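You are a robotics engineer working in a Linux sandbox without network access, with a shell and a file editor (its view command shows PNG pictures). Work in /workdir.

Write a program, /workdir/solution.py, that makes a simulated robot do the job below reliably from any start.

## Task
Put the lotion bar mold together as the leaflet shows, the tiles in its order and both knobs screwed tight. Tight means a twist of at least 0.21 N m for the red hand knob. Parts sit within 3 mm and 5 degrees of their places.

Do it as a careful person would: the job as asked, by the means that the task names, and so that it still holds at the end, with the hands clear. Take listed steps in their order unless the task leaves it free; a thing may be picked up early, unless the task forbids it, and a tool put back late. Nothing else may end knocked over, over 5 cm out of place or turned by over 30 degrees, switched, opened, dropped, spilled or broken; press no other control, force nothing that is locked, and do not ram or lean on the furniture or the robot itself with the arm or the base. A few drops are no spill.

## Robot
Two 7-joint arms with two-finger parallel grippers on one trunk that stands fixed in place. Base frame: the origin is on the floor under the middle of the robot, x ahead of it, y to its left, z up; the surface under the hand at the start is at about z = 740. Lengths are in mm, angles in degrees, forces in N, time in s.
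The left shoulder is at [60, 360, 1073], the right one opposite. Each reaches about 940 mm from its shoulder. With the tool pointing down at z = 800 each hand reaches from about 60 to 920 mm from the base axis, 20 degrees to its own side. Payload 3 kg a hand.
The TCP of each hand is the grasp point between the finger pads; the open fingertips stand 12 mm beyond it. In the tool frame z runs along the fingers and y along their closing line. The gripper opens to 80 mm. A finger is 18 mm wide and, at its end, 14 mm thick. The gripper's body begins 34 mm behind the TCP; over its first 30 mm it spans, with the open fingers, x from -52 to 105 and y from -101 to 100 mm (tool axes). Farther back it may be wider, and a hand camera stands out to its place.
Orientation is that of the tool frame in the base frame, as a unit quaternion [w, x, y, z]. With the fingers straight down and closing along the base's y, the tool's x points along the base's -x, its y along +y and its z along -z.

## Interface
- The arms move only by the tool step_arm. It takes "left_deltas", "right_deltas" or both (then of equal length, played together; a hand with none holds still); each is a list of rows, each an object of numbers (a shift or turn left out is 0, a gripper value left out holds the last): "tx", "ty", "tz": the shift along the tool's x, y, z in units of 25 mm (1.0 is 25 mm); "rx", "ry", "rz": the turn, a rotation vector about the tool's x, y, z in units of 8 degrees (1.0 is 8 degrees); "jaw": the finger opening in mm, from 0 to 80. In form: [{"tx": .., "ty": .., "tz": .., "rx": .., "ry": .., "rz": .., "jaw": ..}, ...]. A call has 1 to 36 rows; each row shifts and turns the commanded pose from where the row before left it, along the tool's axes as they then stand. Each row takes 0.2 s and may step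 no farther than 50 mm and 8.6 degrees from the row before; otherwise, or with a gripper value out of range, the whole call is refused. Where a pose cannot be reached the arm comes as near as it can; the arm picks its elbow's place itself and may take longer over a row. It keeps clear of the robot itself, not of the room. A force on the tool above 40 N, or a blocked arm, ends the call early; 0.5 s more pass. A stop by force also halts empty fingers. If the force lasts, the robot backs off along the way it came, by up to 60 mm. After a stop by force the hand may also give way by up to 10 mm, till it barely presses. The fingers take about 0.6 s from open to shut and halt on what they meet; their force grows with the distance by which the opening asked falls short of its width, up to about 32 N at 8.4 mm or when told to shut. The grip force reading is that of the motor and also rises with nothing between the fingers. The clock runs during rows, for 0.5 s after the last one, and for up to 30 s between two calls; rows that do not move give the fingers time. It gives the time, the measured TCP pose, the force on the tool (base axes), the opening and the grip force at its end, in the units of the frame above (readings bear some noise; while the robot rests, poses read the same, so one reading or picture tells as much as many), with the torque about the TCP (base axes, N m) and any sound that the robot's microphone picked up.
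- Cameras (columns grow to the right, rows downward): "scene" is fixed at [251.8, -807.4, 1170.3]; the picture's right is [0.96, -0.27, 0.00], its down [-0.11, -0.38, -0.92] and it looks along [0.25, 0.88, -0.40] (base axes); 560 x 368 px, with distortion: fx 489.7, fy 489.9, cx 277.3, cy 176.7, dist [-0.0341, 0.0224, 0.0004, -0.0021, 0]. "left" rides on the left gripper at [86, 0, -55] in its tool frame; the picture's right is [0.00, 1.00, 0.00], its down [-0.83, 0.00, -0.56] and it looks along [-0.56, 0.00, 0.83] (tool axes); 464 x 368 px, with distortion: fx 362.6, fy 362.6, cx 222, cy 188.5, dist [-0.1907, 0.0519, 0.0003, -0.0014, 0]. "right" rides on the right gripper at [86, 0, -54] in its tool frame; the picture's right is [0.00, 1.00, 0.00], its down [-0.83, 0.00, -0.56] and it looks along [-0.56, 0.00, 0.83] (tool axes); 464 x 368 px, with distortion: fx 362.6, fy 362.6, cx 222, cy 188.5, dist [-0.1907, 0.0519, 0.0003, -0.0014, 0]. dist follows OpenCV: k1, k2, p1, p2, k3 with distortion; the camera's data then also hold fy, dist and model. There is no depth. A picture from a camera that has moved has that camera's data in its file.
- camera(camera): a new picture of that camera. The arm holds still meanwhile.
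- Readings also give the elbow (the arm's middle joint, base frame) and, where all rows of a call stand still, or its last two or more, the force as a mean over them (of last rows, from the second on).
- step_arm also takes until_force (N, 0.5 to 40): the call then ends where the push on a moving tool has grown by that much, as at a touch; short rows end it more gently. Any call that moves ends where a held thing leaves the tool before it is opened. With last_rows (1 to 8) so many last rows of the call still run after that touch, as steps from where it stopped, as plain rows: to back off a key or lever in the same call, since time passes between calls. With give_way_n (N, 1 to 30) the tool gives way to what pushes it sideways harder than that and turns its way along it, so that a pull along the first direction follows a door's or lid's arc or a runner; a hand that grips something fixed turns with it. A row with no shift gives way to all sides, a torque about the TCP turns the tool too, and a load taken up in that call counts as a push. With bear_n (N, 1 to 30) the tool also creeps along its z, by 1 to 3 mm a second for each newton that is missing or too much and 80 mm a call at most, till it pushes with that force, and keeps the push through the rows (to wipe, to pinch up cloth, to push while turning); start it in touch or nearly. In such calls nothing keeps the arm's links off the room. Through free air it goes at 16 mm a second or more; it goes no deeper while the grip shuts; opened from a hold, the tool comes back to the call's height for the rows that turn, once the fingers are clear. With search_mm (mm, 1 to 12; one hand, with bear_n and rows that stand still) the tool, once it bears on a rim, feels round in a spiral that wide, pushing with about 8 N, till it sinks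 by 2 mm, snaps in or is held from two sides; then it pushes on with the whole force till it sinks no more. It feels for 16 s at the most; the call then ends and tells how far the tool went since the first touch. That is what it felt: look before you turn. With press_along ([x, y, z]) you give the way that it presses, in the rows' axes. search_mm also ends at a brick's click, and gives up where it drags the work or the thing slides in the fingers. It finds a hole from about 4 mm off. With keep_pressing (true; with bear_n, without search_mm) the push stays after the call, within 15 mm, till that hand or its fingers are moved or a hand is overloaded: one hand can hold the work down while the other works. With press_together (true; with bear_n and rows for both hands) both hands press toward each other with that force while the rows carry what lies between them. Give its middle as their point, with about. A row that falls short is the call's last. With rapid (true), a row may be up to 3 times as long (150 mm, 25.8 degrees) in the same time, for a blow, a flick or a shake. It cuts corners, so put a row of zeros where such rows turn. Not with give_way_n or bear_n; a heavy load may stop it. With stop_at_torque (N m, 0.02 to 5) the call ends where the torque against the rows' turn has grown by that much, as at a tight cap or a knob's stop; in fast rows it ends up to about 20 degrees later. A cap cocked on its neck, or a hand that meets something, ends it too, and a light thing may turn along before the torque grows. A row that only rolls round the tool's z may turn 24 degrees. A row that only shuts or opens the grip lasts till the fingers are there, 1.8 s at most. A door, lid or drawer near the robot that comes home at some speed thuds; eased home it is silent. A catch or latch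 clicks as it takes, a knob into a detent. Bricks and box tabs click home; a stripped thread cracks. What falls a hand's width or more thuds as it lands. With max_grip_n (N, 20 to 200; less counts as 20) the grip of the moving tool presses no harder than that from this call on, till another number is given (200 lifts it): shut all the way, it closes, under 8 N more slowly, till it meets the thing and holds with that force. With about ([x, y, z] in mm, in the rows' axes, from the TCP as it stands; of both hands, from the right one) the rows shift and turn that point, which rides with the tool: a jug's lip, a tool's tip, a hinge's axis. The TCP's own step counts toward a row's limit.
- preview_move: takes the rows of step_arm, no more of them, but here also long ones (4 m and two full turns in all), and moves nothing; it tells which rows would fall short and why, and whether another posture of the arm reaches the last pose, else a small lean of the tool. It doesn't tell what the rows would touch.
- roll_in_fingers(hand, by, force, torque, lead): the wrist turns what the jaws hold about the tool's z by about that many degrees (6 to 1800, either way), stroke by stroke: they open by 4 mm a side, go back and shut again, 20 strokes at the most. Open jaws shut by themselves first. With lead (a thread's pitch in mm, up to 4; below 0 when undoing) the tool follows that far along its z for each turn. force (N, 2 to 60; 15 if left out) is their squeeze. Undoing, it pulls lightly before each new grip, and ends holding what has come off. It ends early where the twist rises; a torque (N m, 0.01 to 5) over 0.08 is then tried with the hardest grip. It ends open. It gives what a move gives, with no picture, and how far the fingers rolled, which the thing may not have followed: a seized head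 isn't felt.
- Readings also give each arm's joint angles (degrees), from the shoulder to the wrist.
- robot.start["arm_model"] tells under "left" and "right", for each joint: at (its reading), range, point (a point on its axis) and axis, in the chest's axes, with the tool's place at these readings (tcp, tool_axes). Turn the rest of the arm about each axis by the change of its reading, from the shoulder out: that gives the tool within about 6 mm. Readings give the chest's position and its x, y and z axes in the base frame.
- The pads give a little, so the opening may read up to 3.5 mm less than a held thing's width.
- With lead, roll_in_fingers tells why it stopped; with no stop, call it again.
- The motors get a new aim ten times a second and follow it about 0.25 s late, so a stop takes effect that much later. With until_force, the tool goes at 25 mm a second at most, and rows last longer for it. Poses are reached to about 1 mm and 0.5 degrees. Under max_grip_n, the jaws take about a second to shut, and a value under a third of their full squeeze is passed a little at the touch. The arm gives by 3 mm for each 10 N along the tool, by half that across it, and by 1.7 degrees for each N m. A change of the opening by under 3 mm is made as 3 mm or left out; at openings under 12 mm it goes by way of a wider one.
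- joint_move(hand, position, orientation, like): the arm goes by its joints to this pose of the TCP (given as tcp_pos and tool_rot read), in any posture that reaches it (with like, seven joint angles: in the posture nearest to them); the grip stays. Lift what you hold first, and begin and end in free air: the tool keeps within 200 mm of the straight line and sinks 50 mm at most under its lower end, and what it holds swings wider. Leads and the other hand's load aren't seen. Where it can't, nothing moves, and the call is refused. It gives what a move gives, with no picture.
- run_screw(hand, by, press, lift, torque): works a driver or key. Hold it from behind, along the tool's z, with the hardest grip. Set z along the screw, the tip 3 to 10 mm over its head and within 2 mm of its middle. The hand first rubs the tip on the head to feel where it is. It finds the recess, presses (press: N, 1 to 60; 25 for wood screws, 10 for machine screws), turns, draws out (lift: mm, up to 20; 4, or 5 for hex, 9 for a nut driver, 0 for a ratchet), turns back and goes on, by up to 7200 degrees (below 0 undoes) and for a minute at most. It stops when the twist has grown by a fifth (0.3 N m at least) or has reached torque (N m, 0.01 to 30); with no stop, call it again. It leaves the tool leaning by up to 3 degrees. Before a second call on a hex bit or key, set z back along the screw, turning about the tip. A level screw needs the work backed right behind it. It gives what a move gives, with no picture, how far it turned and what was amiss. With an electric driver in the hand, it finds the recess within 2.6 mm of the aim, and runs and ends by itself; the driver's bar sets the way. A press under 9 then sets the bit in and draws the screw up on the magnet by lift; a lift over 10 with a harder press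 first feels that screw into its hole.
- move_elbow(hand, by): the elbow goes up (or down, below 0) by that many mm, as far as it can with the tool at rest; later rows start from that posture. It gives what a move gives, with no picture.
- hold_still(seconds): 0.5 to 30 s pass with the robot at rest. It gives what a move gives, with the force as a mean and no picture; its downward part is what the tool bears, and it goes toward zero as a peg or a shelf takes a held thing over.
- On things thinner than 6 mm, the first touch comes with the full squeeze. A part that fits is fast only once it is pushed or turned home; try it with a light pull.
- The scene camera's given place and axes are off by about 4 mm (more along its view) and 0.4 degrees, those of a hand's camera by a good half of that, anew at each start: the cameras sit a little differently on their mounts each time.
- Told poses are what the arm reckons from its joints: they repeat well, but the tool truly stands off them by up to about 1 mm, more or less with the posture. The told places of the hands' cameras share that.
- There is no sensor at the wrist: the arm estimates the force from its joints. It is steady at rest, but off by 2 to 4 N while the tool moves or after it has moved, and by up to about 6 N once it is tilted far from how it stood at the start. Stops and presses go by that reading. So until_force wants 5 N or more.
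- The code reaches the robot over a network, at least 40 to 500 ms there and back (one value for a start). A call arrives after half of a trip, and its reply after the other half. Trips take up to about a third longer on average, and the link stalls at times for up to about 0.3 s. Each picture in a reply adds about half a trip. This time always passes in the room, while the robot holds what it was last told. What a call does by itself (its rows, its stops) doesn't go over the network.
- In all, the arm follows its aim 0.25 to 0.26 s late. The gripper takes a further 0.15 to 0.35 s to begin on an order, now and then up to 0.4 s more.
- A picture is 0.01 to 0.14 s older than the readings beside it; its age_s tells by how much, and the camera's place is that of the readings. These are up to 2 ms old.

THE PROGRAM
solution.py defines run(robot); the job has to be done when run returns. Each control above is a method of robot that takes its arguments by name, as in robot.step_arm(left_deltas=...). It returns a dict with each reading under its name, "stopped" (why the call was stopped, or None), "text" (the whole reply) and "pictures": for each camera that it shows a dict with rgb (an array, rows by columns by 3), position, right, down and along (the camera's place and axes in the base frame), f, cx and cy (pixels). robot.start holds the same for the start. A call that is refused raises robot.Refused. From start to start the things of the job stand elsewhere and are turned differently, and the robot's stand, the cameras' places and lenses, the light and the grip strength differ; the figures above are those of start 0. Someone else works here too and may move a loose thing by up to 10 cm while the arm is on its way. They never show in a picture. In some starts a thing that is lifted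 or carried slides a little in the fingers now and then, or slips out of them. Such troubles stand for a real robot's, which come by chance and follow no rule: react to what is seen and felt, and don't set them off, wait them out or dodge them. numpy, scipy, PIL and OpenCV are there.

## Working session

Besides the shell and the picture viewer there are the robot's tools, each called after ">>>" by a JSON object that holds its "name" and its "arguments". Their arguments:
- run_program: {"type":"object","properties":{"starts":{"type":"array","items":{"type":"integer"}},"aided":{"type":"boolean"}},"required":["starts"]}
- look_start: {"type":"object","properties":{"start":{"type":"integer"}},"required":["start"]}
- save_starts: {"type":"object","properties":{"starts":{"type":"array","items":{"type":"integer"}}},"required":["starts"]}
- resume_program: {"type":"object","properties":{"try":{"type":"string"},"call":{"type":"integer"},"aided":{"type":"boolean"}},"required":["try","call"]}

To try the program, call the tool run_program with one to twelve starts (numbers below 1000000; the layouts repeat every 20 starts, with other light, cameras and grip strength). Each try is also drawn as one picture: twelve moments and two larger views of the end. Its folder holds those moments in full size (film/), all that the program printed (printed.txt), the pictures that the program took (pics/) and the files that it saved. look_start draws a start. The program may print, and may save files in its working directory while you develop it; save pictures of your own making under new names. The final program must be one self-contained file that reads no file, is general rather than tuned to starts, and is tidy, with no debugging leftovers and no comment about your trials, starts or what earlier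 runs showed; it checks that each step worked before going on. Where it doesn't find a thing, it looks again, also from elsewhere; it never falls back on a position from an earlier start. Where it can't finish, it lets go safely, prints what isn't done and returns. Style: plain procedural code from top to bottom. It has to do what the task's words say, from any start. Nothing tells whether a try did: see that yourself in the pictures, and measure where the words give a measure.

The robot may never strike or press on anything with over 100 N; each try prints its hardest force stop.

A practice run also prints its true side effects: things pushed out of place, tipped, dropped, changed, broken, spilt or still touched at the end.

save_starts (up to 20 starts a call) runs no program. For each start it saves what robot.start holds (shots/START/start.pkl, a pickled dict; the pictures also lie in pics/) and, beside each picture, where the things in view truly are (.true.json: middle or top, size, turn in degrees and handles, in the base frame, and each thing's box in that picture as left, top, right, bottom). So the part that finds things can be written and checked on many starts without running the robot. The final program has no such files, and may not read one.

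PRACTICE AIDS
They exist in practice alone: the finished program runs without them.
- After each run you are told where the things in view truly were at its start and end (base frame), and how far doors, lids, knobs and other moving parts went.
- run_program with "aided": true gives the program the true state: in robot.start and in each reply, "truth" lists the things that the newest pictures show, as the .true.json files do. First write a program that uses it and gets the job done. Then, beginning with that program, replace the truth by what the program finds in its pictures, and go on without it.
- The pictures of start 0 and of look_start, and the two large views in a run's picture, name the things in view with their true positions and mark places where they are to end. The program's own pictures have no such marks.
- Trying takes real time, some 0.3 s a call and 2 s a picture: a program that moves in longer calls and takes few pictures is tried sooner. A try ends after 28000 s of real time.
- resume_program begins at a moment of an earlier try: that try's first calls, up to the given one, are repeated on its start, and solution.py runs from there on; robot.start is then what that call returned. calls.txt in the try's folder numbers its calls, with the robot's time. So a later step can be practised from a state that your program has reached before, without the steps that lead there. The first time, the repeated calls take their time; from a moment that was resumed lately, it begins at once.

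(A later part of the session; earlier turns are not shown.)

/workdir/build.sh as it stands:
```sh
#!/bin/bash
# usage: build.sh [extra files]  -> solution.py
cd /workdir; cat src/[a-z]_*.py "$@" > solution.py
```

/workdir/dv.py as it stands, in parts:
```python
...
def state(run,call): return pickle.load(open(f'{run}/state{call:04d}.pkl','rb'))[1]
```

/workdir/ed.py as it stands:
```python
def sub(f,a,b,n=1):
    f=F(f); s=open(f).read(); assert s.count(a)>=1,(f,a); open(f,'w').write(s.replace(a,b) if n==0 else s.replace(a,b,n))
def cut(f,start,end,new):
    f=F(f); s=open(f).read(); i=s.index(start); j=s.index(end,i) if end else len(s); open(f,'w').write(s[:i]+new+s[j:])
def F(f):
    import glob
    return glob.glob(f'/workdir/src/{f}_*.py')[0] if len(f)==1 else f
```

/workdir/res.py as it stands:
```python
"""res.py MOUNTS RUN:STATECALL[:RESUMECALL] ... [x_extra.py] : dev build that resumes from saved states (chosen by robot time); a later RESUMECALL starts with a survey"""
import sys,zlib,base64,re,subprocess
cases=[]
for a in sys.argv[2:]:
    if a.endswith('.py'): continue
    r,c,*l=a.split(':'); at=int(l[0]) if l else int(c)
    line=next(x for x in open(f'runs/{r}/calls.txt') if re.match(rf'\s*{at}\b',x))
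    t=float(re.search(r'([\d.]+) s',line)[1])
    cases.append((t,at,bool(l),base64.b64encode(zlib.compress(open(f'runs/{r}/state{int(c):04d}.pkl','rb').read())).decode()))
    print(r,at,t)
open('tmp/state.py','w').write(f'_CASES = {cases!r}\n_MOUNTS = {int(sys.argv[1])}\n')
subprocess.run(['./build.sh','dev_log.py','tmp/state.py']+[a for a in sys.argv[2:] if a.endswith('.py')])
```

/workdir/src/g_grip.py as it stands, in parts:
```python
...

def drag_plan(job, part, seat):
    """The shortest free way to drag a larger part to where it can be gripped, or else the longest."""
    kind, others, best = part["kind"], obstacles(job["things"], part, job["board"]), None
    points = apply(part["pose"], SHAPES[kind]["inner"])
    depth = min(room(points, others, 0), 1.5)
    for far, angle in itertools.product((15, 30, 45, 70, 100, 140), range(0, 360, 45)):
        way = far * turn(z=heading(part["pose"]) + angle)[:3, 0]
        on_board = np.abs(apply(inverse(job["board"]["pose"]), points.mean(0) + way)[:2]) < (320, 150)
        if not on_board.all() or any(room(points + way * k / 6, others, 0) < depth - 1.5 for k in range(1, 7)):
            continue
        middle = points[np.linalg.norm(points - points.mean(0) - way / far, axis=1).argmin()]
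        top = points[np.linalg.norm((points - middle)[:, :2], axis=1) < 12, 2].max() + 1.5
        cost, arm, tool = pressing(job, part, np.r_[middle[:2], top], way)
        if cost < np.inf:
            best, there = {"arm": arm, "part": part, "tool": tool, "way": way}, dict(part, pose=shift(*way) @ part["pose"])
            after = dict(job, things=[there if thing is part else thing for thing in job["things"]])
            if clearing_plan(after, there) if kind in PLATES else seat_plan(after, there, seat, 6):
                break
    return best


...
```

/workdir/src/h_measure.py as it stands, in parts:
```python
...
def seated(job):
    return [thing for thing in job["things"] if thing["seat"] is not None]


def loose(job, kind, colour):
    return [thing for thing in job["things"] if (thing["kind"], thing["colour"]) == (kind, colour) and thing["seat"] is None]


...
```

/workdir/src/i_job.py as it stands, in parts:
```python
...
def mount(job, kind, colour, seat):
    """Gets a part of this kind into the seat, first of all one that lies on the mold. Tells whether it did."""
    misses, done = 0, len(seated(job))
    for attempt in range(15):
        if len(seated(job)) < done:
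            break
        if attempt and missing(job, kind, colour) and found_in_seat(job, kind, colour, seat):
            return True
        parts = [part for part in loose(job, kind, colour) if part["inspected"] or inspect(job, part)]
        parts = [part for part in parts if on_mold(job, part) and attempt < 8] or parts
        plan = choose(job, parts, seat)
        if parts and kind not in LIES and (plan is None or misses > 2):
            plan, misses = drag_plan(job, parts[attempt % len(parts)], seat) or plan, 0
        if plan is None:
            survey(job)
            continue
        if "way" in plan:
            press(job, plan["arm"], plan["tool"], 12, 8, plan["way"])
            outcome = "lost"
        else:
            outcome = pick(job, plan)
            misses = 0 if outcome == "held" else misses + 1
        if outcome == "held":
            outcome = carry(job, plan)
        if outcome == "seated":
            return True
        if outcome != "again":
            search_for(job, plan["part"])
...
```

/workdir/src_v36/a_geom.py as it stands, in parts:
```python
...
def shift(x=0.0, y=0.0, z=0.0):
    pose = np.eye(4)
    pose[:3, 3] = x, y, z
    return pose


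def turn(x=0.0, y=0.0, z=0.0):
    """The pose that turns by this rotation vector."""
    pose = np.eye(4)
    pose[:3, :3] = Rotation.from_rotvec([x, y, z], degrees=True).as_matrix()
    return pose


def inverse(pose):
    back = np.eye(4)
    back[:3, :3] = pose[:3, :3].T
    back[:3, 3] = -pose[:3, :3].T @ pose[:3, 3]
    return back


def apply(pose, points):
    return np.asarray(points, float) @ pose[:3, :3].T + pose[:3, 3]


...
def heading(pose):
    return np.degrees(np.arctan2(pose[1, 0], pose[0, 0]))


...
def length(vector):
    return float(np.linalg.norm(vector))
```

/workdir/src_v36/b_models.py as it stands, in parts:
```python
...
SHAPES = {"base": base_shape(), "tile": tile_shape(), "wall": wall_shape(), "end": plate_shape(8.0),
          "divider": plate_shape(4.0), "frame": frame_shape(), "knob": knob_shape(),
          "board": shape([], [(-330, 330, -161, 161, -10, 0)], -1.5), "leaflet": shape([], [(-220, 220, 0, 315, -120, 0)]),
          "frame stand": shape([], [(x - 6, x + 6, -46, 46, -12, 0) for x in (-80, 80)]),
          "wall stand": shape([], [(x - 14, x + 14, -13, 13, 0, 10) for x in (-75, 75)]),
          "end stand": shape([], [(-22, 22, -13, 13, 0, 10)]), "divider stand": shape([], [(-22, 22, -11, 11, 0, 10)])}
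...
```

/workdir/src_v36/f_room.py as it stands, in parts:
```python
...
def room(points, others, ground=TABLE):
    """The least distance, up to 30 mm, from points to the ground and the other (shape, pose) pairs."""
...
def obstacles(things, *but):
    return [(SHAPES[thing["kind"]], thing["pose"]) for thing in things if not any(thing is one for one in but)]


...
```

View /workdir/tmp/a.png

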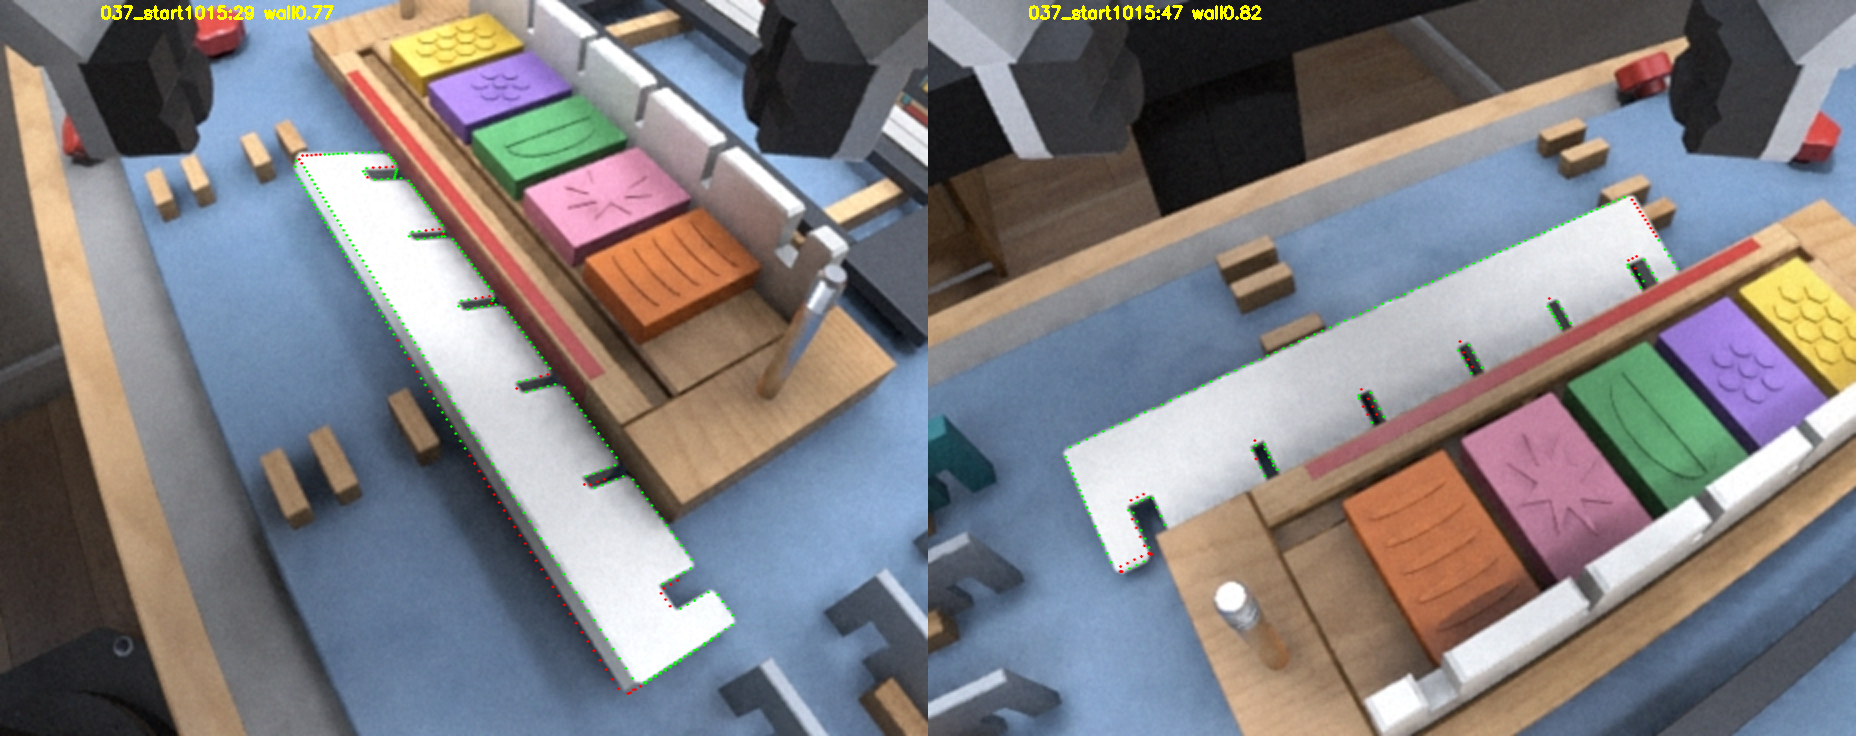

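```bash
cd /workdir && python - <<'EOF'
from ed import *
cut('g','def drag_plan(job, part, seat):','        middle = points[','''def drag_plan(job, part, seat, last):
    """The shortest free way, other than the last, to drag a larger part to where it can be gripped; else the longest."""
    kind, best = part["kind"], None
    others = obstacles([thing for thing in job["things"] if "stand" not in thing["kind"]], part, job["board"])
    points = apply(part["pose"], SHAPES[kind]["inner"])
    depth = min(room(points, others, 0), 1.5)
    for far, angle in itertools.product((15, 30, 45, 70, 100), range(0, 360, 45)):
        way = far * turn(z=heading(part["pose"]) + angle)[:3, 0]
        on_board = (np.abs(apply(inverse(job["board"]["pose"]), points.mean(0) + way)[:2]) < (320, 150)).all()
        if way @ last > 0.9 * far * length(last) or not on_board:
            continue
        if any(room(points + way * k / 6, others, 0) < depth - 1.5 for k in range(1, 7)):
            continue
''')
sub('i','misses, done = 0, len(seated(job))','misses, dragged, done = 0, np.zeros(3), len(seated(job))')
sub('i','drag_plan(job, parts[attempt % len(parts)], seat) or','drag_plan(job, parts[attempt % len(parts)], seat, dragged) or')
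sub('i','''            outcome = "lost"
        else:''','''            outcome, dragged = "lost", plan["way"]
        else:''')
EOF
cat > t_d2.py <<'EOF'
from dv import *
for c in (422,477,536):
    job=state('runs/037_start1015',c); part=loose(job,'wall','pale')[-1]
    t=time.time(); p=drag_plan(job,part,shift(0,-32,14),np.zeros(3)); print(p['way'],p['tool'][:3,3],time.time()-t)
EOF
python t_d2.py; python res.py 1 031_start1015:313:379
```

```text
[-21.24  21.18   0.  ] [487.72  -9.52 784.3 ] 7.689138650894165
[-21.22  21.2    0.  ] [487.59 -76.63 783.81] 6.329073429107666
[-21.37  21.06   0.  ] [490.25 -58.51 783.22] 8.075983047485352
031_start1015 379 596.4
```

>>> {"name": "resume_program", "arguments": {"try": "031_start1015", "call": 379}}

```text
start 1015: the program ran to its end; ended at 1489 s after 444 calls; force stops 0; side effects: none; picture: runs/041_start1015/film.png
truly, at the start (base frame, mm): mold base middle [561.0, -10.0, 790.0], turned -90.0 degrees; honeycomb tile middle [551.0, 200.0, 756.0], turned -90.0 degrees; flower tile middle [625.0, 330.0, 754.0], turned 15.0 degrees; leaf tile middle [627.0, 223.0, 756.0], turned -172.0 degrees; star tile middle [541.0, 380.0, 746.0], turned -66.0 degrees; stripe tile middle [697.0, 268.0, 756.0], turned 158.0 degrees; long mold wall middle [423.0, -10.0, 772.0], turned -90.0 degrees; long mold wall middle [469.0, -10.0, 772.0], turned -90.0 degrees; mold end middle [671.0, -255.0, 769.0], turned 0.0 degrees; mold divider middle [628.0, -255.0, 769.0], turned 0.0 degrees; mold divider middle [585.0, -255.0, 769.0], turned 0.0 degrees; mold divider middle [542.0, -255.0, 769.0], turned 0.0 degrees; mold divider middle [499.0, -255.0, 769.0], turned 0.0 degrees; mold end middle [456.0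, -255.0, 769.0], turned 0.0 degrees; clamp frame middle [675.0, -10.0, 766.0], turned -90.0 degrees; red hand knob middle [473.0, 182.0, 760.0], turned 87.0 degrees
truly, at the end (base frame, mm): mold base middle [564.0, -10.0, 790.0], turned -90.0 degrees; honeycomb tile middle [564.0, 70.0, 776.0], turned -90.0 degrees; flower tile middle [564.0, 30.0, 776.0], turned -90.0 degrees; leaf tile middle [564.0, -10.0, 776.0], turned 90.0 degrees; star tile middle [564.0, -50.0, 776.0], turned -90.0 degrees; stripe tile middle [564.0, -90.0, 776.0], turned -90.0 degrees; long mold wall middle [532.0, -10.0, 786.0], turned -90.0 degrees; long mold wall middle [595.0, -11.0, 786.0], turned -90.0 degrees; mold end middle [671.0, -255.0, 769.0], turned 0.0 degrees; mold divider middle [628.0, -255.0, 769.0], turned 0.0 degrees; mold divider middle [585.0, -255.0, 769.0], turned 0.0 degrees; mold divider middle [542.0, -255.0, 769.0], turned 0.0 degrees; mold divider middle [499.0, -255.0, 769.0], turned 0.0 degrees; mold end middle [456.0, -255.0, 769.0], turned 0.0 degrees; clamp frame middle [675.0, -10.0, 766.0], turned -90.0 degrees; red hand knob middle [473.0, 182.0, 760.0], turned 87.0 degrees
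The mold is put together and both knobs are tight.
```

```bash
cd /workdir; python ev.py runs/041_start1015 runs/038_* runs/039_* runs/040_*; ./build.sh dev_log.py && python -c "import ast;ast.parse(open('solution.py').read())"
```

```text
== runs/041_start1015 The mold is put together and both knobs are tight.
   start survey@418v11(9)
   [422] wall pale: NOPLAN DRAG@433 survey@475v27(9) NOPLAN DRAG@490 survey@534v45(9) NOPLAN DRAG@553 survey@595v63(9) NOPLAN DRAG@614 survey@656v81(9) plan(l c15.9 t92 w44.0 REGRIP) setdown@681 survey@723v102(9) plan(l c24.2 t60 w44.0 REGRIP) PICK-lost@744v108 survey@786v122(10) plan(l c0.4 t0 w8) bear(0,1,-2)@809v128 push2
== runs/038_start1014 The mold is put together and both knobs are tight.
   start survey@516v11(3)
== runs/039_start1009 The mold is put together and both knobs are tight.
   start survey@494v11(3)
   [506] divider pale: NOPLAN DRAG@517 survey@558v27(3) NOPLAN DRAG@585 survey@626v45(3) NOPLAN DRAG@653 survey@694v63(3) NOPLAN DRAG@721 survey@762v81(3) plan(r c27.0 t90 w38.0 REGRIP) setdown@791 survey@834v102(3) plan(l c20.3 t90 w38.0 REGRIP) setdown@867 survey@908v123(3) plan(l c2.9 t90 w38.0) slid(-0,-3,0)@956v135 push1
   [965] divider pale: plan(r c26.9 t56 w38.0 REGRIP) PICK-lost@974v139 survey@1018v151(4) plan(r c1.2 t0 w4) push-0
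== runs/040_start1010 The mold is put together and both knobs are tight.
   start survey@354v11(8)
   [354] end teal: plan(r c15.4 t180 w8 REGRIP) setdown@371 survey@412v28(7) plan(l c6.2 t90 w38.0) {SLIP5}@429 setdown@434 survey@473v44(7) plan(l c4.3 t90 w38.0) bear(-0,-0,0)@512v52 search(-2,1,-0)@513v52 push17 bear(-0,-0,-0)@521v54 search(-1,-1,0)@522v54 push18 bear(0,0,-0)@530v56 search(-0,-1,0)@531v56 push18 setdown@537 survey@583v71(8) plan(r c4.2 t0 w8) push-1
```

>>> {"name": "run_program", "arguments": {"starts": [92,93,94,95,96,97,98,99,100,101,102,103]}}

```text
start 92: the program ran to its end; ended at 1333 s after 598 calls; force stops 0; side effects: none; picture: runs/042_start92/film.png
truly, at the start (base frame, mm): mold base middle [506.0, 26.0, 790.0], turned -89.0 degrees; honeycomb tile middle [567.0, 236.0, 756.0], turned -172.0 degrees; flower tile middle [544.0, 415.0, 746.0], turned -94.0 degrees; leaf tile middle [635.0, 231.0, 756.0], turned -26.0 degrees; star tile middle [391.0, 309.0, 756.0], turned -89.0 degrees; stripe tile middle [583.0, 313.0, 756.0], turned 146.0 degrees; long mold wall middle [368.0, 24.0, 772.0], turned -89.0 degrees; long mold wall middle [414.0, 24.0, 772.0], turned -89.0 degrees; mold end middle [621.0, -217.0, 769.0], turned 1.0 degrees; mold divider middle [578.0, -218.0, 769.0], turned 1.0 degrees; mold divider middle [535.0, -218.0, 769.0], turned 1.0 degrees; mold divider middle [492.0, -219.0, 769.0], turned 1.0 degrees; mold divider middle [449.0, -220.0, 769.0], turned 1.0 degrees; mold end middle [406.0, -221.0, 769.0], turned 1.0 degrees; clamp frame middle [620.0, 28.0, 766.0], turned -89.0 degrees; red hand knob middle [427.0, 235.0, 760.0], turned -89.0 degrees
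truly, at the end (base frame, mm): mold base middle [501.0, 25.0, 790.0], turned -89.0 degrees; honeycomb tile middle [500.0, 105.0, 776.0], turned 91.0 degrees; flower tile middle [501.0, 65.0, 776.0], turned -89.0 degrees; leaf tile middle [502.0, 25.0, 776.0], turned -89.0 degrees; star tile middle [502.0, -15.0, 776.0], turned -89.0 degrees; stripe tile middle [503.0, -55.0, 776.0], turned 91.0 degrees; long mold wall middle [469.0, 25.0, 786.0], turned -89.0 degrees; long mold wall middle [533.0, 26.0, 786.0], turned -89.0 degrees; mold end middle [503.0, -76.0, 789.0], turned -89.0 degrees; mold divider middle [502.0, -35.0, 789.0], turned -89.0 degrees; mold divider middle [501.0, 45.0, 789.0], turned -89.0 degrees; mold divider middle [500.0, 85.0, 789.0], turned -89.0 degrees; mold divider middle [501.0, 5.0, 789.0], turned -89.0 degrees; mold end middle [499.0, 127.0, 789.0], turned -89.0 degrees; clamp frame middle [502.0, 25.0, 812.0], turned -89.0 degrees; red hand knob middle [503.0, -108.0, 826.0], turned -139.0 degrees
The mold is put together and both knobs are tight.

start 93: the program ran to its end; ended at 1367 s after 588 calls; force stops 0; side effects: none; picture: runs/042_start93/film.png
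truly, at the start (base frame, mm): mold base middle [503.0, -13.0, 790.0], turned -90.0 degrees; honeycomb tile middle [528.0, 193.0, 756.0], turned -4.0 degrees; flower tile middle [401.0, 274.0, 756.0], turned 68.0 degrees; leaf tile middle [619.0, 197.0, 756.0], turned 176.0 degrees; stripe tile middle [507.0, 308.0, 756.0], turned 26.0 degrees; long mold wall middle [365.0, -12.0, 772.0], turned -90.0 degrees; long mold wall middle [411.0, -12.0, 772.0], turned -90.0 degrees; mold end middle [612.0, -258.0, 769.0], turned 0.0 degrees; mold divider middle [569.0, -258.0, 769.0], turned 0.0 degrees; mold divider middle [526.0, -258.0, 769.0], turned 0.0 degrees; mold divider middle [483.0, -257.0, 769.0], turned 0.0 degrees; mold divider middle [440.0, -257.0, 769.0], turned 0.0 degrees; mold end middle [397.0, -257.0, 769.0], turned 0.0 degrees; clamp frame middle [617.0, -13.0, 766.0], turned -90.0 degrees; red hand knob middle [429.0, 198.0, 760.0], turned -90.0 degrees; red hand knob middle [353.0, 191.0, 760.0], turned -174.0 degrees
truly, at the end (base frame, mm): mold base middle [498.0, -14.0, 790.0], turned -92.0 degrees; honeycomb tile middle [501.0, 66.0, 776.0], turned -91.0 degrees; flower tile middle [500.0, 26.0, 776.0], turned 88.0 degrees; leaf tile middle [498.0, -14.0, 776.0], turned 88.0 degrees; star tile middle [497.0, -54.0, 776.0], turned 88.0 degrees; stripe tile middle [496.0, -94.0, 776.0], turned -92.0 degrees; long mold wall middle [466.0, -13.0, 786.0], turned -92.0 degrees; long mold wall middle [530.0, -15.0, 786.0], turned -92.0 degrees; mold end middle [494.0, -116.0, 789.0], turned -92.0 degrees; mold divider middle [496.0, -74.0, 789.0], turned -92.0 degrees; mold divider middle [501.0, 46.0, 789.0], turned -92.0 degrees; mold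 divider middle [499.0, 5.0, 789.0], turned -92.0 degrees; mold divider middle [498.0, -34.0, 789.0], turned -92.0 degrees; mold end middle [502.0, 88.0, 789.0], turned -92.0 degrees; clamp frame middle [498.0, -13.0, 812.0], turned -92.0 degrees; red hand knob middle [493.0, -147.0, 826.0], turned -154.0 degrees
The mold is put together and both knobs are tight.

start 94: the program ran to its end; ended at 1366 s after 557 calls; force stops 0; side effects: none; picture: runs/042_start94/film.png
truly, at the start (base frame, mm): mold base middle [575.0, 115.0, 790.0], turned -90.0 degrees; honeycomb tile middle [596.0, 314.0, 756.0], turned -46.0 degrees; flower tile middle [687.0, 406.0, 756.0], turned 30.0 degrees; leaf tile middle [676.0, 301.0, 756.0], turned 74.0 degrees; star tile middle [591.0, 391.0, 756.0], turned 51.0 degrees; stripe tile middle [607.0, 495.0, 746.0], turned -169.0 degrees; long mold wall middle [437.0, 116.0, 772.0], turned -90.0 degrees; long mold wall middle [483.0, 116.0, 772.0], turned -90.0 degrees; mold end middle [683.0, -131.0, 769.0], turned 0.0 degrees; mold divider middle [640.0, -130.0, 769.0], turned 0.0 degrees; mold divider middle [597.0, -130.0, 769.0], turned 0.0 degrees; mold divider middle [554.0, -130.0, 769.0], turned 0.0 degrees; mold divider middle [511.0, -129.0, 769.0], turned 0.0 degrees; mold end middle [468.0, -129.0, 769.0], turned 0.0 degrees; clamp frame middle [689.0, 114.0, 766.0], turned -90.0 degrees; red hand knob middle [481.0, 270.0, 760.0], turned 102.0 degrees
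truly, at the end (base frame, mm): mold base middle [572.0, 114.0, 790.0], turned -91.0 degrees; honeycomb tile middle [574.0, 194.0, 776.0], turned -91.0 degrees; flower tile middle [573.0, 154.0, 776.0], turned -91.0 degrees; leaf tile middle [572.0, 114.0, 776.0], turned 89.0 degrees; star tile middle [572.0, 74.0, 776.0], turned 89.0 degrees; stripe tile middle [571.0, 35.0, 776.0], turned 89.0 degrees; long mold wall middle [540.0, 115.0, 786.0], turned -91.0 degrees; long mold wall middle [604.0, 114.0, 786.0], turned -91.0 degrees; mold end middle [570.0, 12.0, 789.0], turned -91.0 degrees; mold divider middle [571.0, 55.0, 789.0], turned -91.0 degrees; mold divider middle [573.0, 134.0, 789.0], turned 89.0 degrees; mold divider middle [573.0, 174.0, 789.0], turned 89.0 degrees; mold divider middle [572.0, 94.0, 789.0], turned 89.0 degrees; mold end middle [574.0, 216.0, 789.0], turned 89.0 degrees; clamp frame middle [573.0, 115.0, 812.0], turned -91.0 degrees; red hand knob middle [570.0, -19.0, 826.0], turned 42.0 degrees
The mold is put together and both knobs are tight.

start 95: the program ran to its end; ended at 1378 s after 573 calls; force stops 0; side effects: none; picture: runs/042_start95/film.png
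truly, at the start (base frame, mm): mold base middle [561.0, -10.0, 790.0], turned -90.0 degrees; honeycomb tile middle [551.0, 200.0, 756.0], turned -90.0 degrees; flower tile middle [625.0, 330.0, 754.0], turned 15.0 degrees; leaf tile middle [627.0, 223.0, 756.0], turned -172.0 degrees; star tile middle [541.0, 380.0, 746.0], turned -66.0 degrees; stripe tile middle [697.0, 268.0, 756.0], turned 158.0 degrees; long mold wall middle [423.0, -10.0, 772.0], turned -90.0 degrees; long mold wall middle [469.0, -10.0, 772.0], turned -90.0 degrees; mold end middle [671.0, -255.0, 769.0], turned 0.0 degrees; mold divider middle [628.0, -255.0, 769.0], turned 0.0 degrees; mold divider middle [585.0, -255.0, 769.0], turned 0.0 degrees; mold divider middle [542.0, -255.0, 769.0], turned 0.0 degrees; mold divider middle [499.0, -255.0, 769.0], turned 0.0 degrees; mold end middle [456.0, -255.0, 769.0], turned 0.0 degrees; clamp frame middle [675.0, -10.0, 766.0], turned -90.0 degrees; red hand knob middle [473.0, 182.0, 760.0], turned 87.0 degrees
truly, at the end (base frame, mm): mold base middle [557.0, -11.0, 790.0], turned -90.0 degrees; honeycomb tile middle [557.0, 69.0, 776.0], turned -90.0 degrees; flower tile middle [557.0, 30.0, 776.0], turned -90.0 degrees; leaf tile middle [557.0, -10.0, 776.0], turned 90.0 degrees; star tile middle [557.0, -50.0, 776.0], turned -90.0 degrees; stripe tile middle [558.0, -90.0, 776.0], turned 90.0 degrees; long mold wall middle [525.0, -11.0, 786.0], turned -90.0 degrees; long mold wall middle [589.0, -11.0, 786.0], turned -90.0 degrees; mold end middle [558.0, -113.0, 789.0], turned -90.0 degrees; mold divider middle [558.0, -71.0, 789.0], turned -90.0 degrees; mold divider middle [557.0, 49.0, 789.0], turned -90.0 degrees; mold divider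 middle [557.0, 9.0, 789.0], turned -90.0 degrees; mold divider middle [558.0, -31.0, 789.0], turned -90.0 degrees; mold end middle [557.0, 91.0, 789.0], turned -90.0 degrees; clamp frame middle [558.0, -11.0, 812.0], turned -90.0 degrees; red hand knob middle [557.0, -144.0, 826.0], turned 19.0 degrees
The mold is put together and both knobs are tight.

start 96: the program ran to its end; ended at 1248 s after 564 calls; force stops 0; side effects: none; picture: runs/042_start96/film.png
truly, at the start (base frame, mm): mold base middle [561.0, 40.0, 790.0], turned -90.0 degrees; honeycomb tile middle [564.0, 250.0, 756.0], turned -126.0 degrees; flower tile middle [628.0, 328.0, 756.0], turned -171.0 degrees; leaf tile middle [651.0, 250.0, 756.0], turned -90.0 degrees; star tile middle [501.0, 390.0, 752.0], turned -9.0 degrees; stripe tile middle [619.0, 412.0, 746.0], turned -89.0 degrees; long mold wall middle [423.0, 40.0, 772.0], turned -90.0 degrees; long mold wall middle [469.0, 40.0, 772.0], turned -90.0 degrees; mold end middle [671.0, -205.0, 769.0], turned 0.0 degrees; mold divider middle [628.0, -205.0, 769.0], turned 0.0 degrees; mold divider middle [585.0, -205.0, 769.0], turned 0.0 degrees; mold divider middle [542.0, -205.0, 769.0], turned 0.0 degrees; mold divider middle [499.0, -205.0, 769.0], turned 0.0 degrees; mold end middle [456.0, -205.0, 769.0], turned 0.0 degrees; clamp frame middle [675.0, 40.0, 766.0], turned -90.0 degrees; red hand knob middle [498.0, 240.0, 760.0], turned 86.0 degrees
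truly, at the end (base frame, mm): mold base middle [556.0, 40.0, 790.0], turned -89.0 degrees; honeycomb tile middle [555.0, 120.0, 776.0], turned -89.0 degrees; flower tile middle [555.0, 80.0, 776.0], turned 91.0 degrees; leaf tile middle [557.0, 40.0, 776.0], turned -89.0 degrees; star tile middle [557.0, 0.0, 776.0], turned -89.0 degrees; stripe tile middle [558.0, -40.0, 776.0], turned -89.0 degrees; long mold wall middle [525.0, 39.0, 786.0], turned -89.0 degrees; long mold wall middle [589.0, 40.0, 786.0], turned -89.0 degrees; mold end middle [558.0, -62.0, 789.0], turned -89.0 degrees; mold divider middle [558.0, -21.0, 789.0], turned -89.0 degrees; mold divider middle [557.0, 60.0, 789.0], turned -89.0 degrees; mold divider middle [556.0, 99.0, 789.0], turned -89.0 degrees; mold divider middle [557.0, 19.0, 789.0], turned -89.0 degrees; mold end middle [555.0, 141.0, 789.0], turned -89.0 degrees; clamp frame middle [556.0, 40.0, 812.0], turned -89.0 degrees; red hand knob middle [558.0, -93.0, 826.0], turned 16.0 degrees
The mold is put together and both knobs are tight.

start 97: the program ran to its end; ended at 1363 s after 594 calls; force stops 0; side effects: none; picture: runs/042_start97/film.png
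truly, at the start (base frame, mm): mold base middle [611.0, -10.0, 790.0], turned -90.0 degrees; honeycomb tile middle [611.0, 195.0, 756.0], turned -49.0 degrees; flower tile middle [492.0, 377.0, 746.0], turned 71.0 degrees; leaf tile middle [748.0, 182.0, 756.0], turned 157.0 degrees; star tile middle [686.0, 342.0, 752.0], turned 180.0 degrees; stripe tile middle [588.0, 358.0, 746.0], turned 80.0 degrees; long mold wall middle [473.0, -10.0, 772.0], turned -90.0 degrees; long mold wall middle [519.0, -10.0, 772.0], turned -90.0 degrees; mold end middle [721.0, -255.0, 769.0], turned 0.0 degrees; mold divider middle [678.0, -255.0, 769.0], turned 0.0 degrees; mold divider middle [635.0, -255.0, 769.0], turned 0.0 degrees; mold divider middle [592.0, -255.0, 769.0], turned 0.0 degrees; mold divider middle [549.0, -255.0, 769.0], turned 0.0 degrees; mold end middle [506.0, -255.0, 769.0], turned 0.0 degrees; clamp frame middle [725.0, -10.0, 766.0], turned -90.0 degrees; red hand knob middle [527.0, 184.0, 760.0], turned -80.0 degrees
truly, at the end (base frame, mm): mold base middle [609.0, -11.0, 790.0], turned -92.0 degrees; honeycomb tile middle [611.0, 69.0, 776.0], turned -91.0 degrees; flower tile middle [610.0, 28.0, 776.0], turned 89.0 degrees; leaf tile middle [609.0, -11.0, 776.0], turned 89.0 degrees; star tile middle [608.0, -51.0, 776.0], turned 88.0 degrees; stripe tile middle [607.0, -91.0, 776.0], turned 88.0 degrees; long mold wall middle [577.0, -11.0, 786.0], turned -92.0 degrees; long mold wall middle [641.0, -12.0, 786.0], turned -92.0 degrees; mold end middle [606.0, -113.0, 789.0], turned -92.0 degrees; mold divider middle [608.0, -72.0, 789.0], turned -92.0 degrees; mold divider middle [610.0, 9.0, 789.0], turned -92.0 degrees; mold divider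 middle [611.0, 48.0, 789.0], turned -92.0 degrees; mold divider middle [609.0, -31.0, 789.0], turned -91.0 degrees; mold end middle [612.0, 90.0, 789.0], turned -92.0 degrees; clamp frame middle [609.0, -12.0, 812.0], turned -92.0 degrees; red hand knob middle [605.0, -144.0, 826.0], turned -141.0 degrees
The mold is put together and both knobs are tight.

start 98: the program ran to its end; ended at 1449 s after 564 calls; force stops 0; side effects: none; picture: runs/042_start98/film.png
truly, at the start (base frame, mm): mold base middle [521.0, 14.0, 790.0], turned -91.0 degrees; honeycomb tile middle [541.0, 233.0, 756.0], turned 175.0 degrees; flower tile middle [470.0, 415.0, 746.0], turned -93.0 degrees; leaf tile middle [629.0, 228.0, 756.0], turned 154.0 degrees; star tile middle [444.0, 288.0, 756.0], turned -158.0 degrees; stripe tile middle [525.0, 337.0, 756.0], turned 81.0 degrees; long mold wall middle [383.0, 17.0, 772.0], turned -91.0 degrees; long mold wall middle [429.0, 16.0, 772.0], turned -91.0 degrees; mold end middle [626.0, -233.0, 769.0], turned -1.0 degrees; mold divider middle [583.0, -232.0, 769.0], turned -1.0 degrees; mold divider middle [540.0, -231.0, 769.0], turned -1.0 degrees; mold divider middle [497.0, -230.0, 769.0], turned -1.0 degrees; mold divider middle [454.0, -229.0, 769.0], turned -1.0 degrees; mold end middle [411.0, -228.0, 769.0], turned -1.0 degrees; clamp frame middle [635.0, 12.0, 766.0], turned -91.0 degrees; red hand knob middle [451.0, 226.0, 760.0], turned -91.0 degrees
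truly, at the end (base frame, mm): mold base middle [516.0, 12.0, 790.0], turned -93.0 degrees; honeycomb tile middle [520.0, 93.0, 776.0], turned 87.0 degrees; flower tile middle [518.0, 52.0, 776.0], turned -93.0 degrees; leaf tile middle [516.0, 12.0, 776.0], turned 87.0 degrees; star tile middle [514.0, -28.0, 776.0], turned 87.0 degrees; stripe tile middle [512.0, -68.0, 776.0], turned 87.0 degrees; long mold wall middle [484.0, 14.0, 786.0], turned -93.0 degrees; long mold wall middle [548.0, 11.0, 786.0], turned -93.0 degrees; mold end middle [511.0, -89.0, 789.0], turned -93.0 degrees; mold divider middle [513.0, -47.0, 789.0], turned -93.0 degrees; mold divider middle [519.0, 73.0, 789.0], turned -93.0 degrees; mold divider middle [517.0, 33.0, 789.0], turned -93.0 degrees; mold divider middle [515.0, -7.0, 789.0], turned -93.0 degrees; mold end middle [521.0, 115.0, 789.0], turned -93.0 degrees; clamp frame middle [517.0, 12.0, 812.0], turned -93.0 degrees; red hand knob middle [509.0, -120.0, 826.0], turned -154.0 degrees
The mold is put together and both knobs are tight.

start 99: the program ran to its end; ended at 1534 s after 701 calls; force stops 0; side effects: none; picture: runs/042_start99/film.png
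truly, at the start (base frame, mm): mold base middle [569.0, -41.0, 790.0], turned -91.0 degrees; honeycomb tile middle [565.0, 198.0, 756.0], turned 138.0 degrees; flower tile middle [679.0, 360.0, 746.0], turned 1.0 degrees; leaf tile middle [652.0, 145.0, 756.0], turned 179.0 degrees; star tile middle [560.0, 273.0, 756.0], turned -11.0 degrees; stripe tile middle [503.0, 365.0, 746.0], turned 86.0 degrees; long mold wall middle [431.0, -40.0, 772.0], turned -91.0 degrees; long mold wall middle [477.0, -40.0, 772.0], turned -91.0 degrees; mold end middle [676.0, -288.0, 769.0], turned -1.0 degrees; mold divider middle [633.0, -287.0, 769.0], turned -1.0 degrees; mold divider middle [590.0, -287.0, 769.0], turned -1.0 degrees; mold divider middle [547.0, -286.0, 769.0], turned -1.0 degrees; mold divider middle [504.0, -286.0, 769.0], turned -1.0 degrees; mold end middle [461.0, -285.0, 769.0], turned -1.0 degrees; clamp frame middle [683.0, -43.0, 766.0], turned -91.0 degrees; red hand knob middle [496.0, 170.0, 760.0], turned -91.0 degrees
truly, at the end (base frame, mm): mold base middle [565.0, -41.0, 790.0], turned -90.0 degrees; honeycomb tile middle [566.0, 38.0, 776.0], turned 90.0 degrees; flower tile middle [566.0, -1.0, 776.0], turned -90.0 degrees; leaf tile middle [565.0, -42.0, 776.0], turned -90.0 degrees; star tile middle [565.0, -82.0, 776.0], turned -90.0 degrees; stripe tile middle [565.0, -122.0, 776.0], turned 90.0 degrees; long mold wall middle [533.0, -42.0, 786.0], turned -90.0 degrees; long mold wall middle [597.0, -42.0, 786.0], turned -90.0 degrees; mold end middle [565.0, -143.0, 789.0], turned -90.0 degrees; mold divider middle [565.0, -101.0, 789.0], turned -90.0 degrees; mold divider middle [565.0, -21.0, 789.0], turned -90.0 degrees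; mold divider middle [565.0, 19.0, 789.0], turned -90.0 degrees; mold divider middle [565.0, -62.0, 789.0], turned -90.0 degrees; mold end middle [565.0, 61.0, 789.0], turned -90.0 degrees; clamp frame middle [566.0, -42.0, 812.0], turned -90.0 degrees; red hand knob middle [566.0, 92.0, 826.0], turned -104.0 degrees
The mold is put together and both knobs are tight.

start 100: the program ran to its end; ended at 1355 s after 562 calls; force stops 0; side effects: none; picture: runs/042_start100/film.png
truly, at the start (base frame, mm): mold base middle [511.0, -60.0, 790.0], turned -90.0 degrees; honeycomb tile middle [510.0, 135.0, 756.0], turned -55.0 degrees; flower tile middle [526.0, 323.0, 746.0], turned 97.0 degrees; leaf tile middle [626.0, 127.0, 756.0], turned -95.0 degrees; star tile middle [447.0, 291.0, 752.0], turned 144.0 degrees; stripe tile middle [614.0, 329.0, 746.0], turned -102.0 degrees; long mold wall middle [373.0, -60.0, 772.0], turned -90.0 degrees; long mold wall middle [419.0, -60.0, 772.0], turned -90.0 degrees; mold end middle [621.0, -305.0, 769.0], turned 0.0 degrees; mold divider middle [578.0, -305.0, 769.0], turned 0.0 degrees; mold divider middle [535.0, -305.0, 769.0], turned 0.0 degrees; mold divider middle [492.0, -305.0, 769.0], turned 0.0 degrees; mold divider middle [449.0, -305.0, 769.0], turned 0.0 degrees; mold end middle [406.0, -305.0, 769.0], turned 0.0 degrees; clamp frame middle [625.0, -60.0, 766.0], turned -90.0 degrees; red hand knob middle [436.0, 150.0, 760.0], turned -90.0 degrees
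truly, at the end (base frame, mm): mold base middle [506.0, -61.0, 790.0], turned -90.0 degrees; honeycomb tile middle [506.0, 19.0, 776.0], turned -90.0 degrees; flower tile middle [506.0, -21.0, 776.0], turned 89.0 degrees; leaf tile middle [506.0, -61.0, 776.0], turned -90.0 degrees; star tile middle [506.0, -101.0, 776.0], turned 90.0 degrees; stripe tile middle [505.0, -141.0, 776.0], turned -90.0 degrees; long mold wall middle [474.0, -60.0, 786.0], turned -90.0 degrees; long mold wall middle [538.0, -60.0, 786.0], turned -90.0 degrees; mold end middle [505.0, -162.0, 789.0], turned -90.0 degrees; mold divider middle [506.0, -120.0, 789.0], turned -90.0 degrees; mold divider middle [506.0, -41.0, 789.0], turned -90.0 degrees; mold divider middle [506.0, -1.0, 789.0], turned -90.0 degrees; mold divider middle [506.0, -80.0, 789.0], turned -90.0 degrees; mold end middle [506.0, 42.0, 789.0], turned -90.0 degrees; clamp frame middle [507.0, -60.0, 812.0], turned -90.0 degrees; red hand knob middle [505.0, -194.0, 826.0], turned -144.0 degrees
The mold is put together and both knobs are tight.

start 101: the program ran to its end; ended at 1617 s after 613 calls; force stops 0; side effects: none; picture: runs/042_start101/film.png
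truly, at the start (base frame, mm): mold base middle [661.0, 140.0, 790.0], turned -90.0 degrees; honeycomb tile middle [651.0, 350.0, 756.0], turned -90.0 degrees; flower tile middle [531.0, 527.0, 746.0], turned 64.0 degrees; leaf tile middle [763.0, 359.0, 756.0], turned -155.0 degrees; star tile middle [640.0, 534.0, 746.0], turned 103.0 degrees; stripe tile middle [733.0, 483.0, 753.0], turned -15.0 degrees; long mold wall middle [523.0, 140.0, 772.0], turned -90.0 degrees; long mold wall middle [569.0, 140.0, 772.0], turned -90.0 degrees; mold end middle [771.0, -105.0, 769.0], turned 0.0 degrees; mold divider middle [728.0, -105.0, 769.0], turned 0.0 degrees; mold divider middle [685.0, -105.0, 769.0], turned 0.0 degrees; mold divider middle [642.0, -105.0, 769.0], turned 0.0 degrees; mold divider middle [599.0, -105.0, 769.0], turned 0.0 degrees; mold end middle [556.0, -105.0, 769.0], turned 0.0 degrees; clamp frame middle [775.0, 140.0, 766.0], turned -90.0 degrees; red hand knob middle [586.0, 350.0, 760.0], turned -90.0 degrees
truly, at the end (base frame, mm): mold base middle [656.0, 139.0, 790.0], turned -91.0 degrees; honeycomb tile middle [658.0, 219.0, 776.0], turned -91.0 degrees; flower tile middle [657.0, 179.0, 776.0], turned -91.0 degrees; leaf tile middle [656.0, 139.0, 776.0], turned 88.0 degrees; star tile middle [655.0, 99.0, 776.0], turned 89.0 degrees; stripe tile middle [654.0, 59.0, 776.0], turned -91.0 degrees; long mold wall middle [624.0, 140.0, 786.0], turned -91.0 degrees; long mold wall middle [688.0, 138.0, 786.0], turned -91.0 degrees; mold end middle [653.0, 37.0, 789.0], turned -92.0 degrees; mold divider middle [655.0, 79.0, 789.0], turned -92.0 degrees; mold divider middle [656.0, 118.0, 789.0], turned 88.0 degrees; mold divider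 middle [658.0, 198.0, 789.0], turned 88.0 degrees; mold divider middle [657.0, 158.0, 789.0], turned 89.0 degrees; mold end middle [659.0, 240.0, 789.0], turned 88.0 degrees; clamp frame middle [657.0, 139.0, 812.0], turned -92.0 degrees; red hand knob middle [653.0, 6.0, 826.0], turned -145.0 degrees
The mold is put together and both knobs are tight.

start 102: the program ran to its end; ended at 1442 s after 578 calls; force stops 0; side effects: none; picture: runs/042_start102/film.png
truly, at the start (base frame, mm): mold base middle [561.0, 90.0, 790.0], turned -90.0 degrees; honeycomb tile middle [568.0, 282.0, 756.0], turned 6.0 degrees; flower tile middle [594.0, 366.0, 756.0], turned 137.0 degrees; leaf tile middle [695.0, 293.0, 756.0], turned 93.0 degrees; star tile middle [618.0, 471.0, 746.0], turned 120.0 degrees; stripe tile middle [501.0, 365.0, 756.0], turned -18.0 degrees; long mold wall middle [423.0, 90.0, 772.0], turned -90.0 degrees; long mold wall middle [469.0, 90.0, 772.0], turned -90.0 degrees; mold end middle [671.0, -155.0, 769.0], turned 0.0 degrees; mold divider middle [628.0, -155.0, 769.0], turned 0.0 degrees; mold divider middle [585.0, -155.0, 769.0], turned 0.0 degrees; mold divider middle [542.0, -155.0, 769.0], turned 0.0 degrees; mold divider middle [499.0, -155.0, 769.0], turned 0.0 degrees; mold end middle [456.0, -155.0, 769.0], turned 0.0 degrees; clamp frame middle [675.0, 90.0, 766.0], turned -90.0 degrees; red hand knob middle [504.0, 275.0, 760.0], turned -54.0 degrees
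truly, at the end (base frame, mm): mold base middle [558.0, 89.0, 790.0], turned -90.0 degrees; honeycomb tile middle [558.0, 169.0, 776.0], turned -90.0 degrees; flower tile middle [558.0, 129.0, 776.0], turned 90.0 degrees; leaf tile middle [558.0, 89.0, 776.0], turned -90.0 degrees; star tile middle [558.0, 49.0, 776.0], turned 90.0 degrees; stripe tile middle [559.0, 9.0, 776.0], turned -90.0 degrees; long mold wall middle [526.0, 89.0, 786.0], turned -90.0 degrees; long mold wall middle [590.0, 89.0, 786.0], turned -90.0 degrees; mold end middle [559.0, -13.0, 789.0], turned -90.0 degrees; mold divider middle [559.0, 29.0, 789.0], turned -90.0 degrees; mold divider middle [559.0, 108.0, 789.0], turned 90.0 degrees; mold divider middle [558.0, 148.0, 789.0], turned 90.0 degrees; mold divider middle [559.0, 68.0, 789.0], turned -90.0 degrees; mold end middle [558.0, 191.0, 789.0], turned 90.0 degrees; clamp frame middle [559.0, 88.0, 812.0], turned -90.0 degrees; red hand knob middle [558.0, -44.0, 826.0], turned -132.0 degrees
The mold is put together and both knobs are tight.

start 103: the program ran to its end; ended at 1502 s after 606 calls; force stops 0; side effects: none; picture: runs/042_start103/film.png
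truly, at the start (base frame, mm): mold base middle [611.0, 40.0, 790.0], turned -90.0 degrees; honeycomb tile middle [601.0, 250.0, 756.0], turned -90.0 degrees; flower tile middle [766.0, 426.0, 746.0], turned 156.0 degrees; leaf tile middle [748.0, 244.0, 756.0], turned 83.0 degrees; star tile middle [519.0, 346.0, 756.0], turned -169.0 degrees; stripe tile middle [694.0, 314.0, 756.0], turned -32.0 degrees; long mold wall middle [473.0, 40.0, 772.0], turned -90.0 degrees; long mold wall middle [519.0, 40.0, 772.0], turned -90.0 degrees; mold end middle [721.0, -205.0, 769.0], turned 0.0 degrees; mold divider middle [678.0, -205.0, 769.0], turned 0.0 degrees; mold divider middle [635.0, -205.0, 769.0], turned 0.0 degrees; mold divider middle [592.0, -205.0, 769.0], turned 0.0 degrees; mold divider middle [549.0, -205.0, 769.0], turned 0.0 degrees; mold end middle [506.0, -205.0, 769.0], turned 0.0 degrees; clamp frame middle [725.0, 40.0, 766.0], turned -90.0 degrees; red hand knob middle [527.0, 193.0, 760.0], turned 102.0 degrees
truly, at the end (base frame, mm): mold base middle [609.0, 39.0, 790.0], turned -91.0 degrees; honeycomb tile middle [611.0, 120.0, 776.0], turned -91.0 degrees; flower tile middle [610.0, 80.0, 776.0], turned 89.0 degrees; leaf tile middle [610.0, 40.0, 776.0], turned -91.0 degrees; star tile middle [609.0, 0.0, 776.0], turned 89.0 degrees; stripe tile middle [609.0, -40.0, 776.0], turned -91.0 degrees; long mold wall middle [578.0, 40.0, 786.0], turned -91.0 degrees; long mold wall middle [642.0, 39.0, 786.0], turned -91.0 degrees; mold end middle [608.0, -63.0, 789.0], turned -92.0 degrees; mold divider middle [609.0, -21.0, 789.0], turned -91.0 degrees; mold divider middle [610.0, 59.0, 789.0], turned -91.0 degrees; mold divider middle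 [611.0, 99.0, 789.0], turned -91.0 degrees; mold divider middle [610.0, 19.0, 789.0], turned -91.0 degrees; mold end middle [612.0, 141.0, 789.0], turned -91.0 degrees; clamp frame middle [610.0, 39.0, 812.0], turned -91.0 degrees; red hand knob middle [607.0, -94.0, 826.0], turned 4.0 degrees
The mold is put together and both knobs are tight.
```

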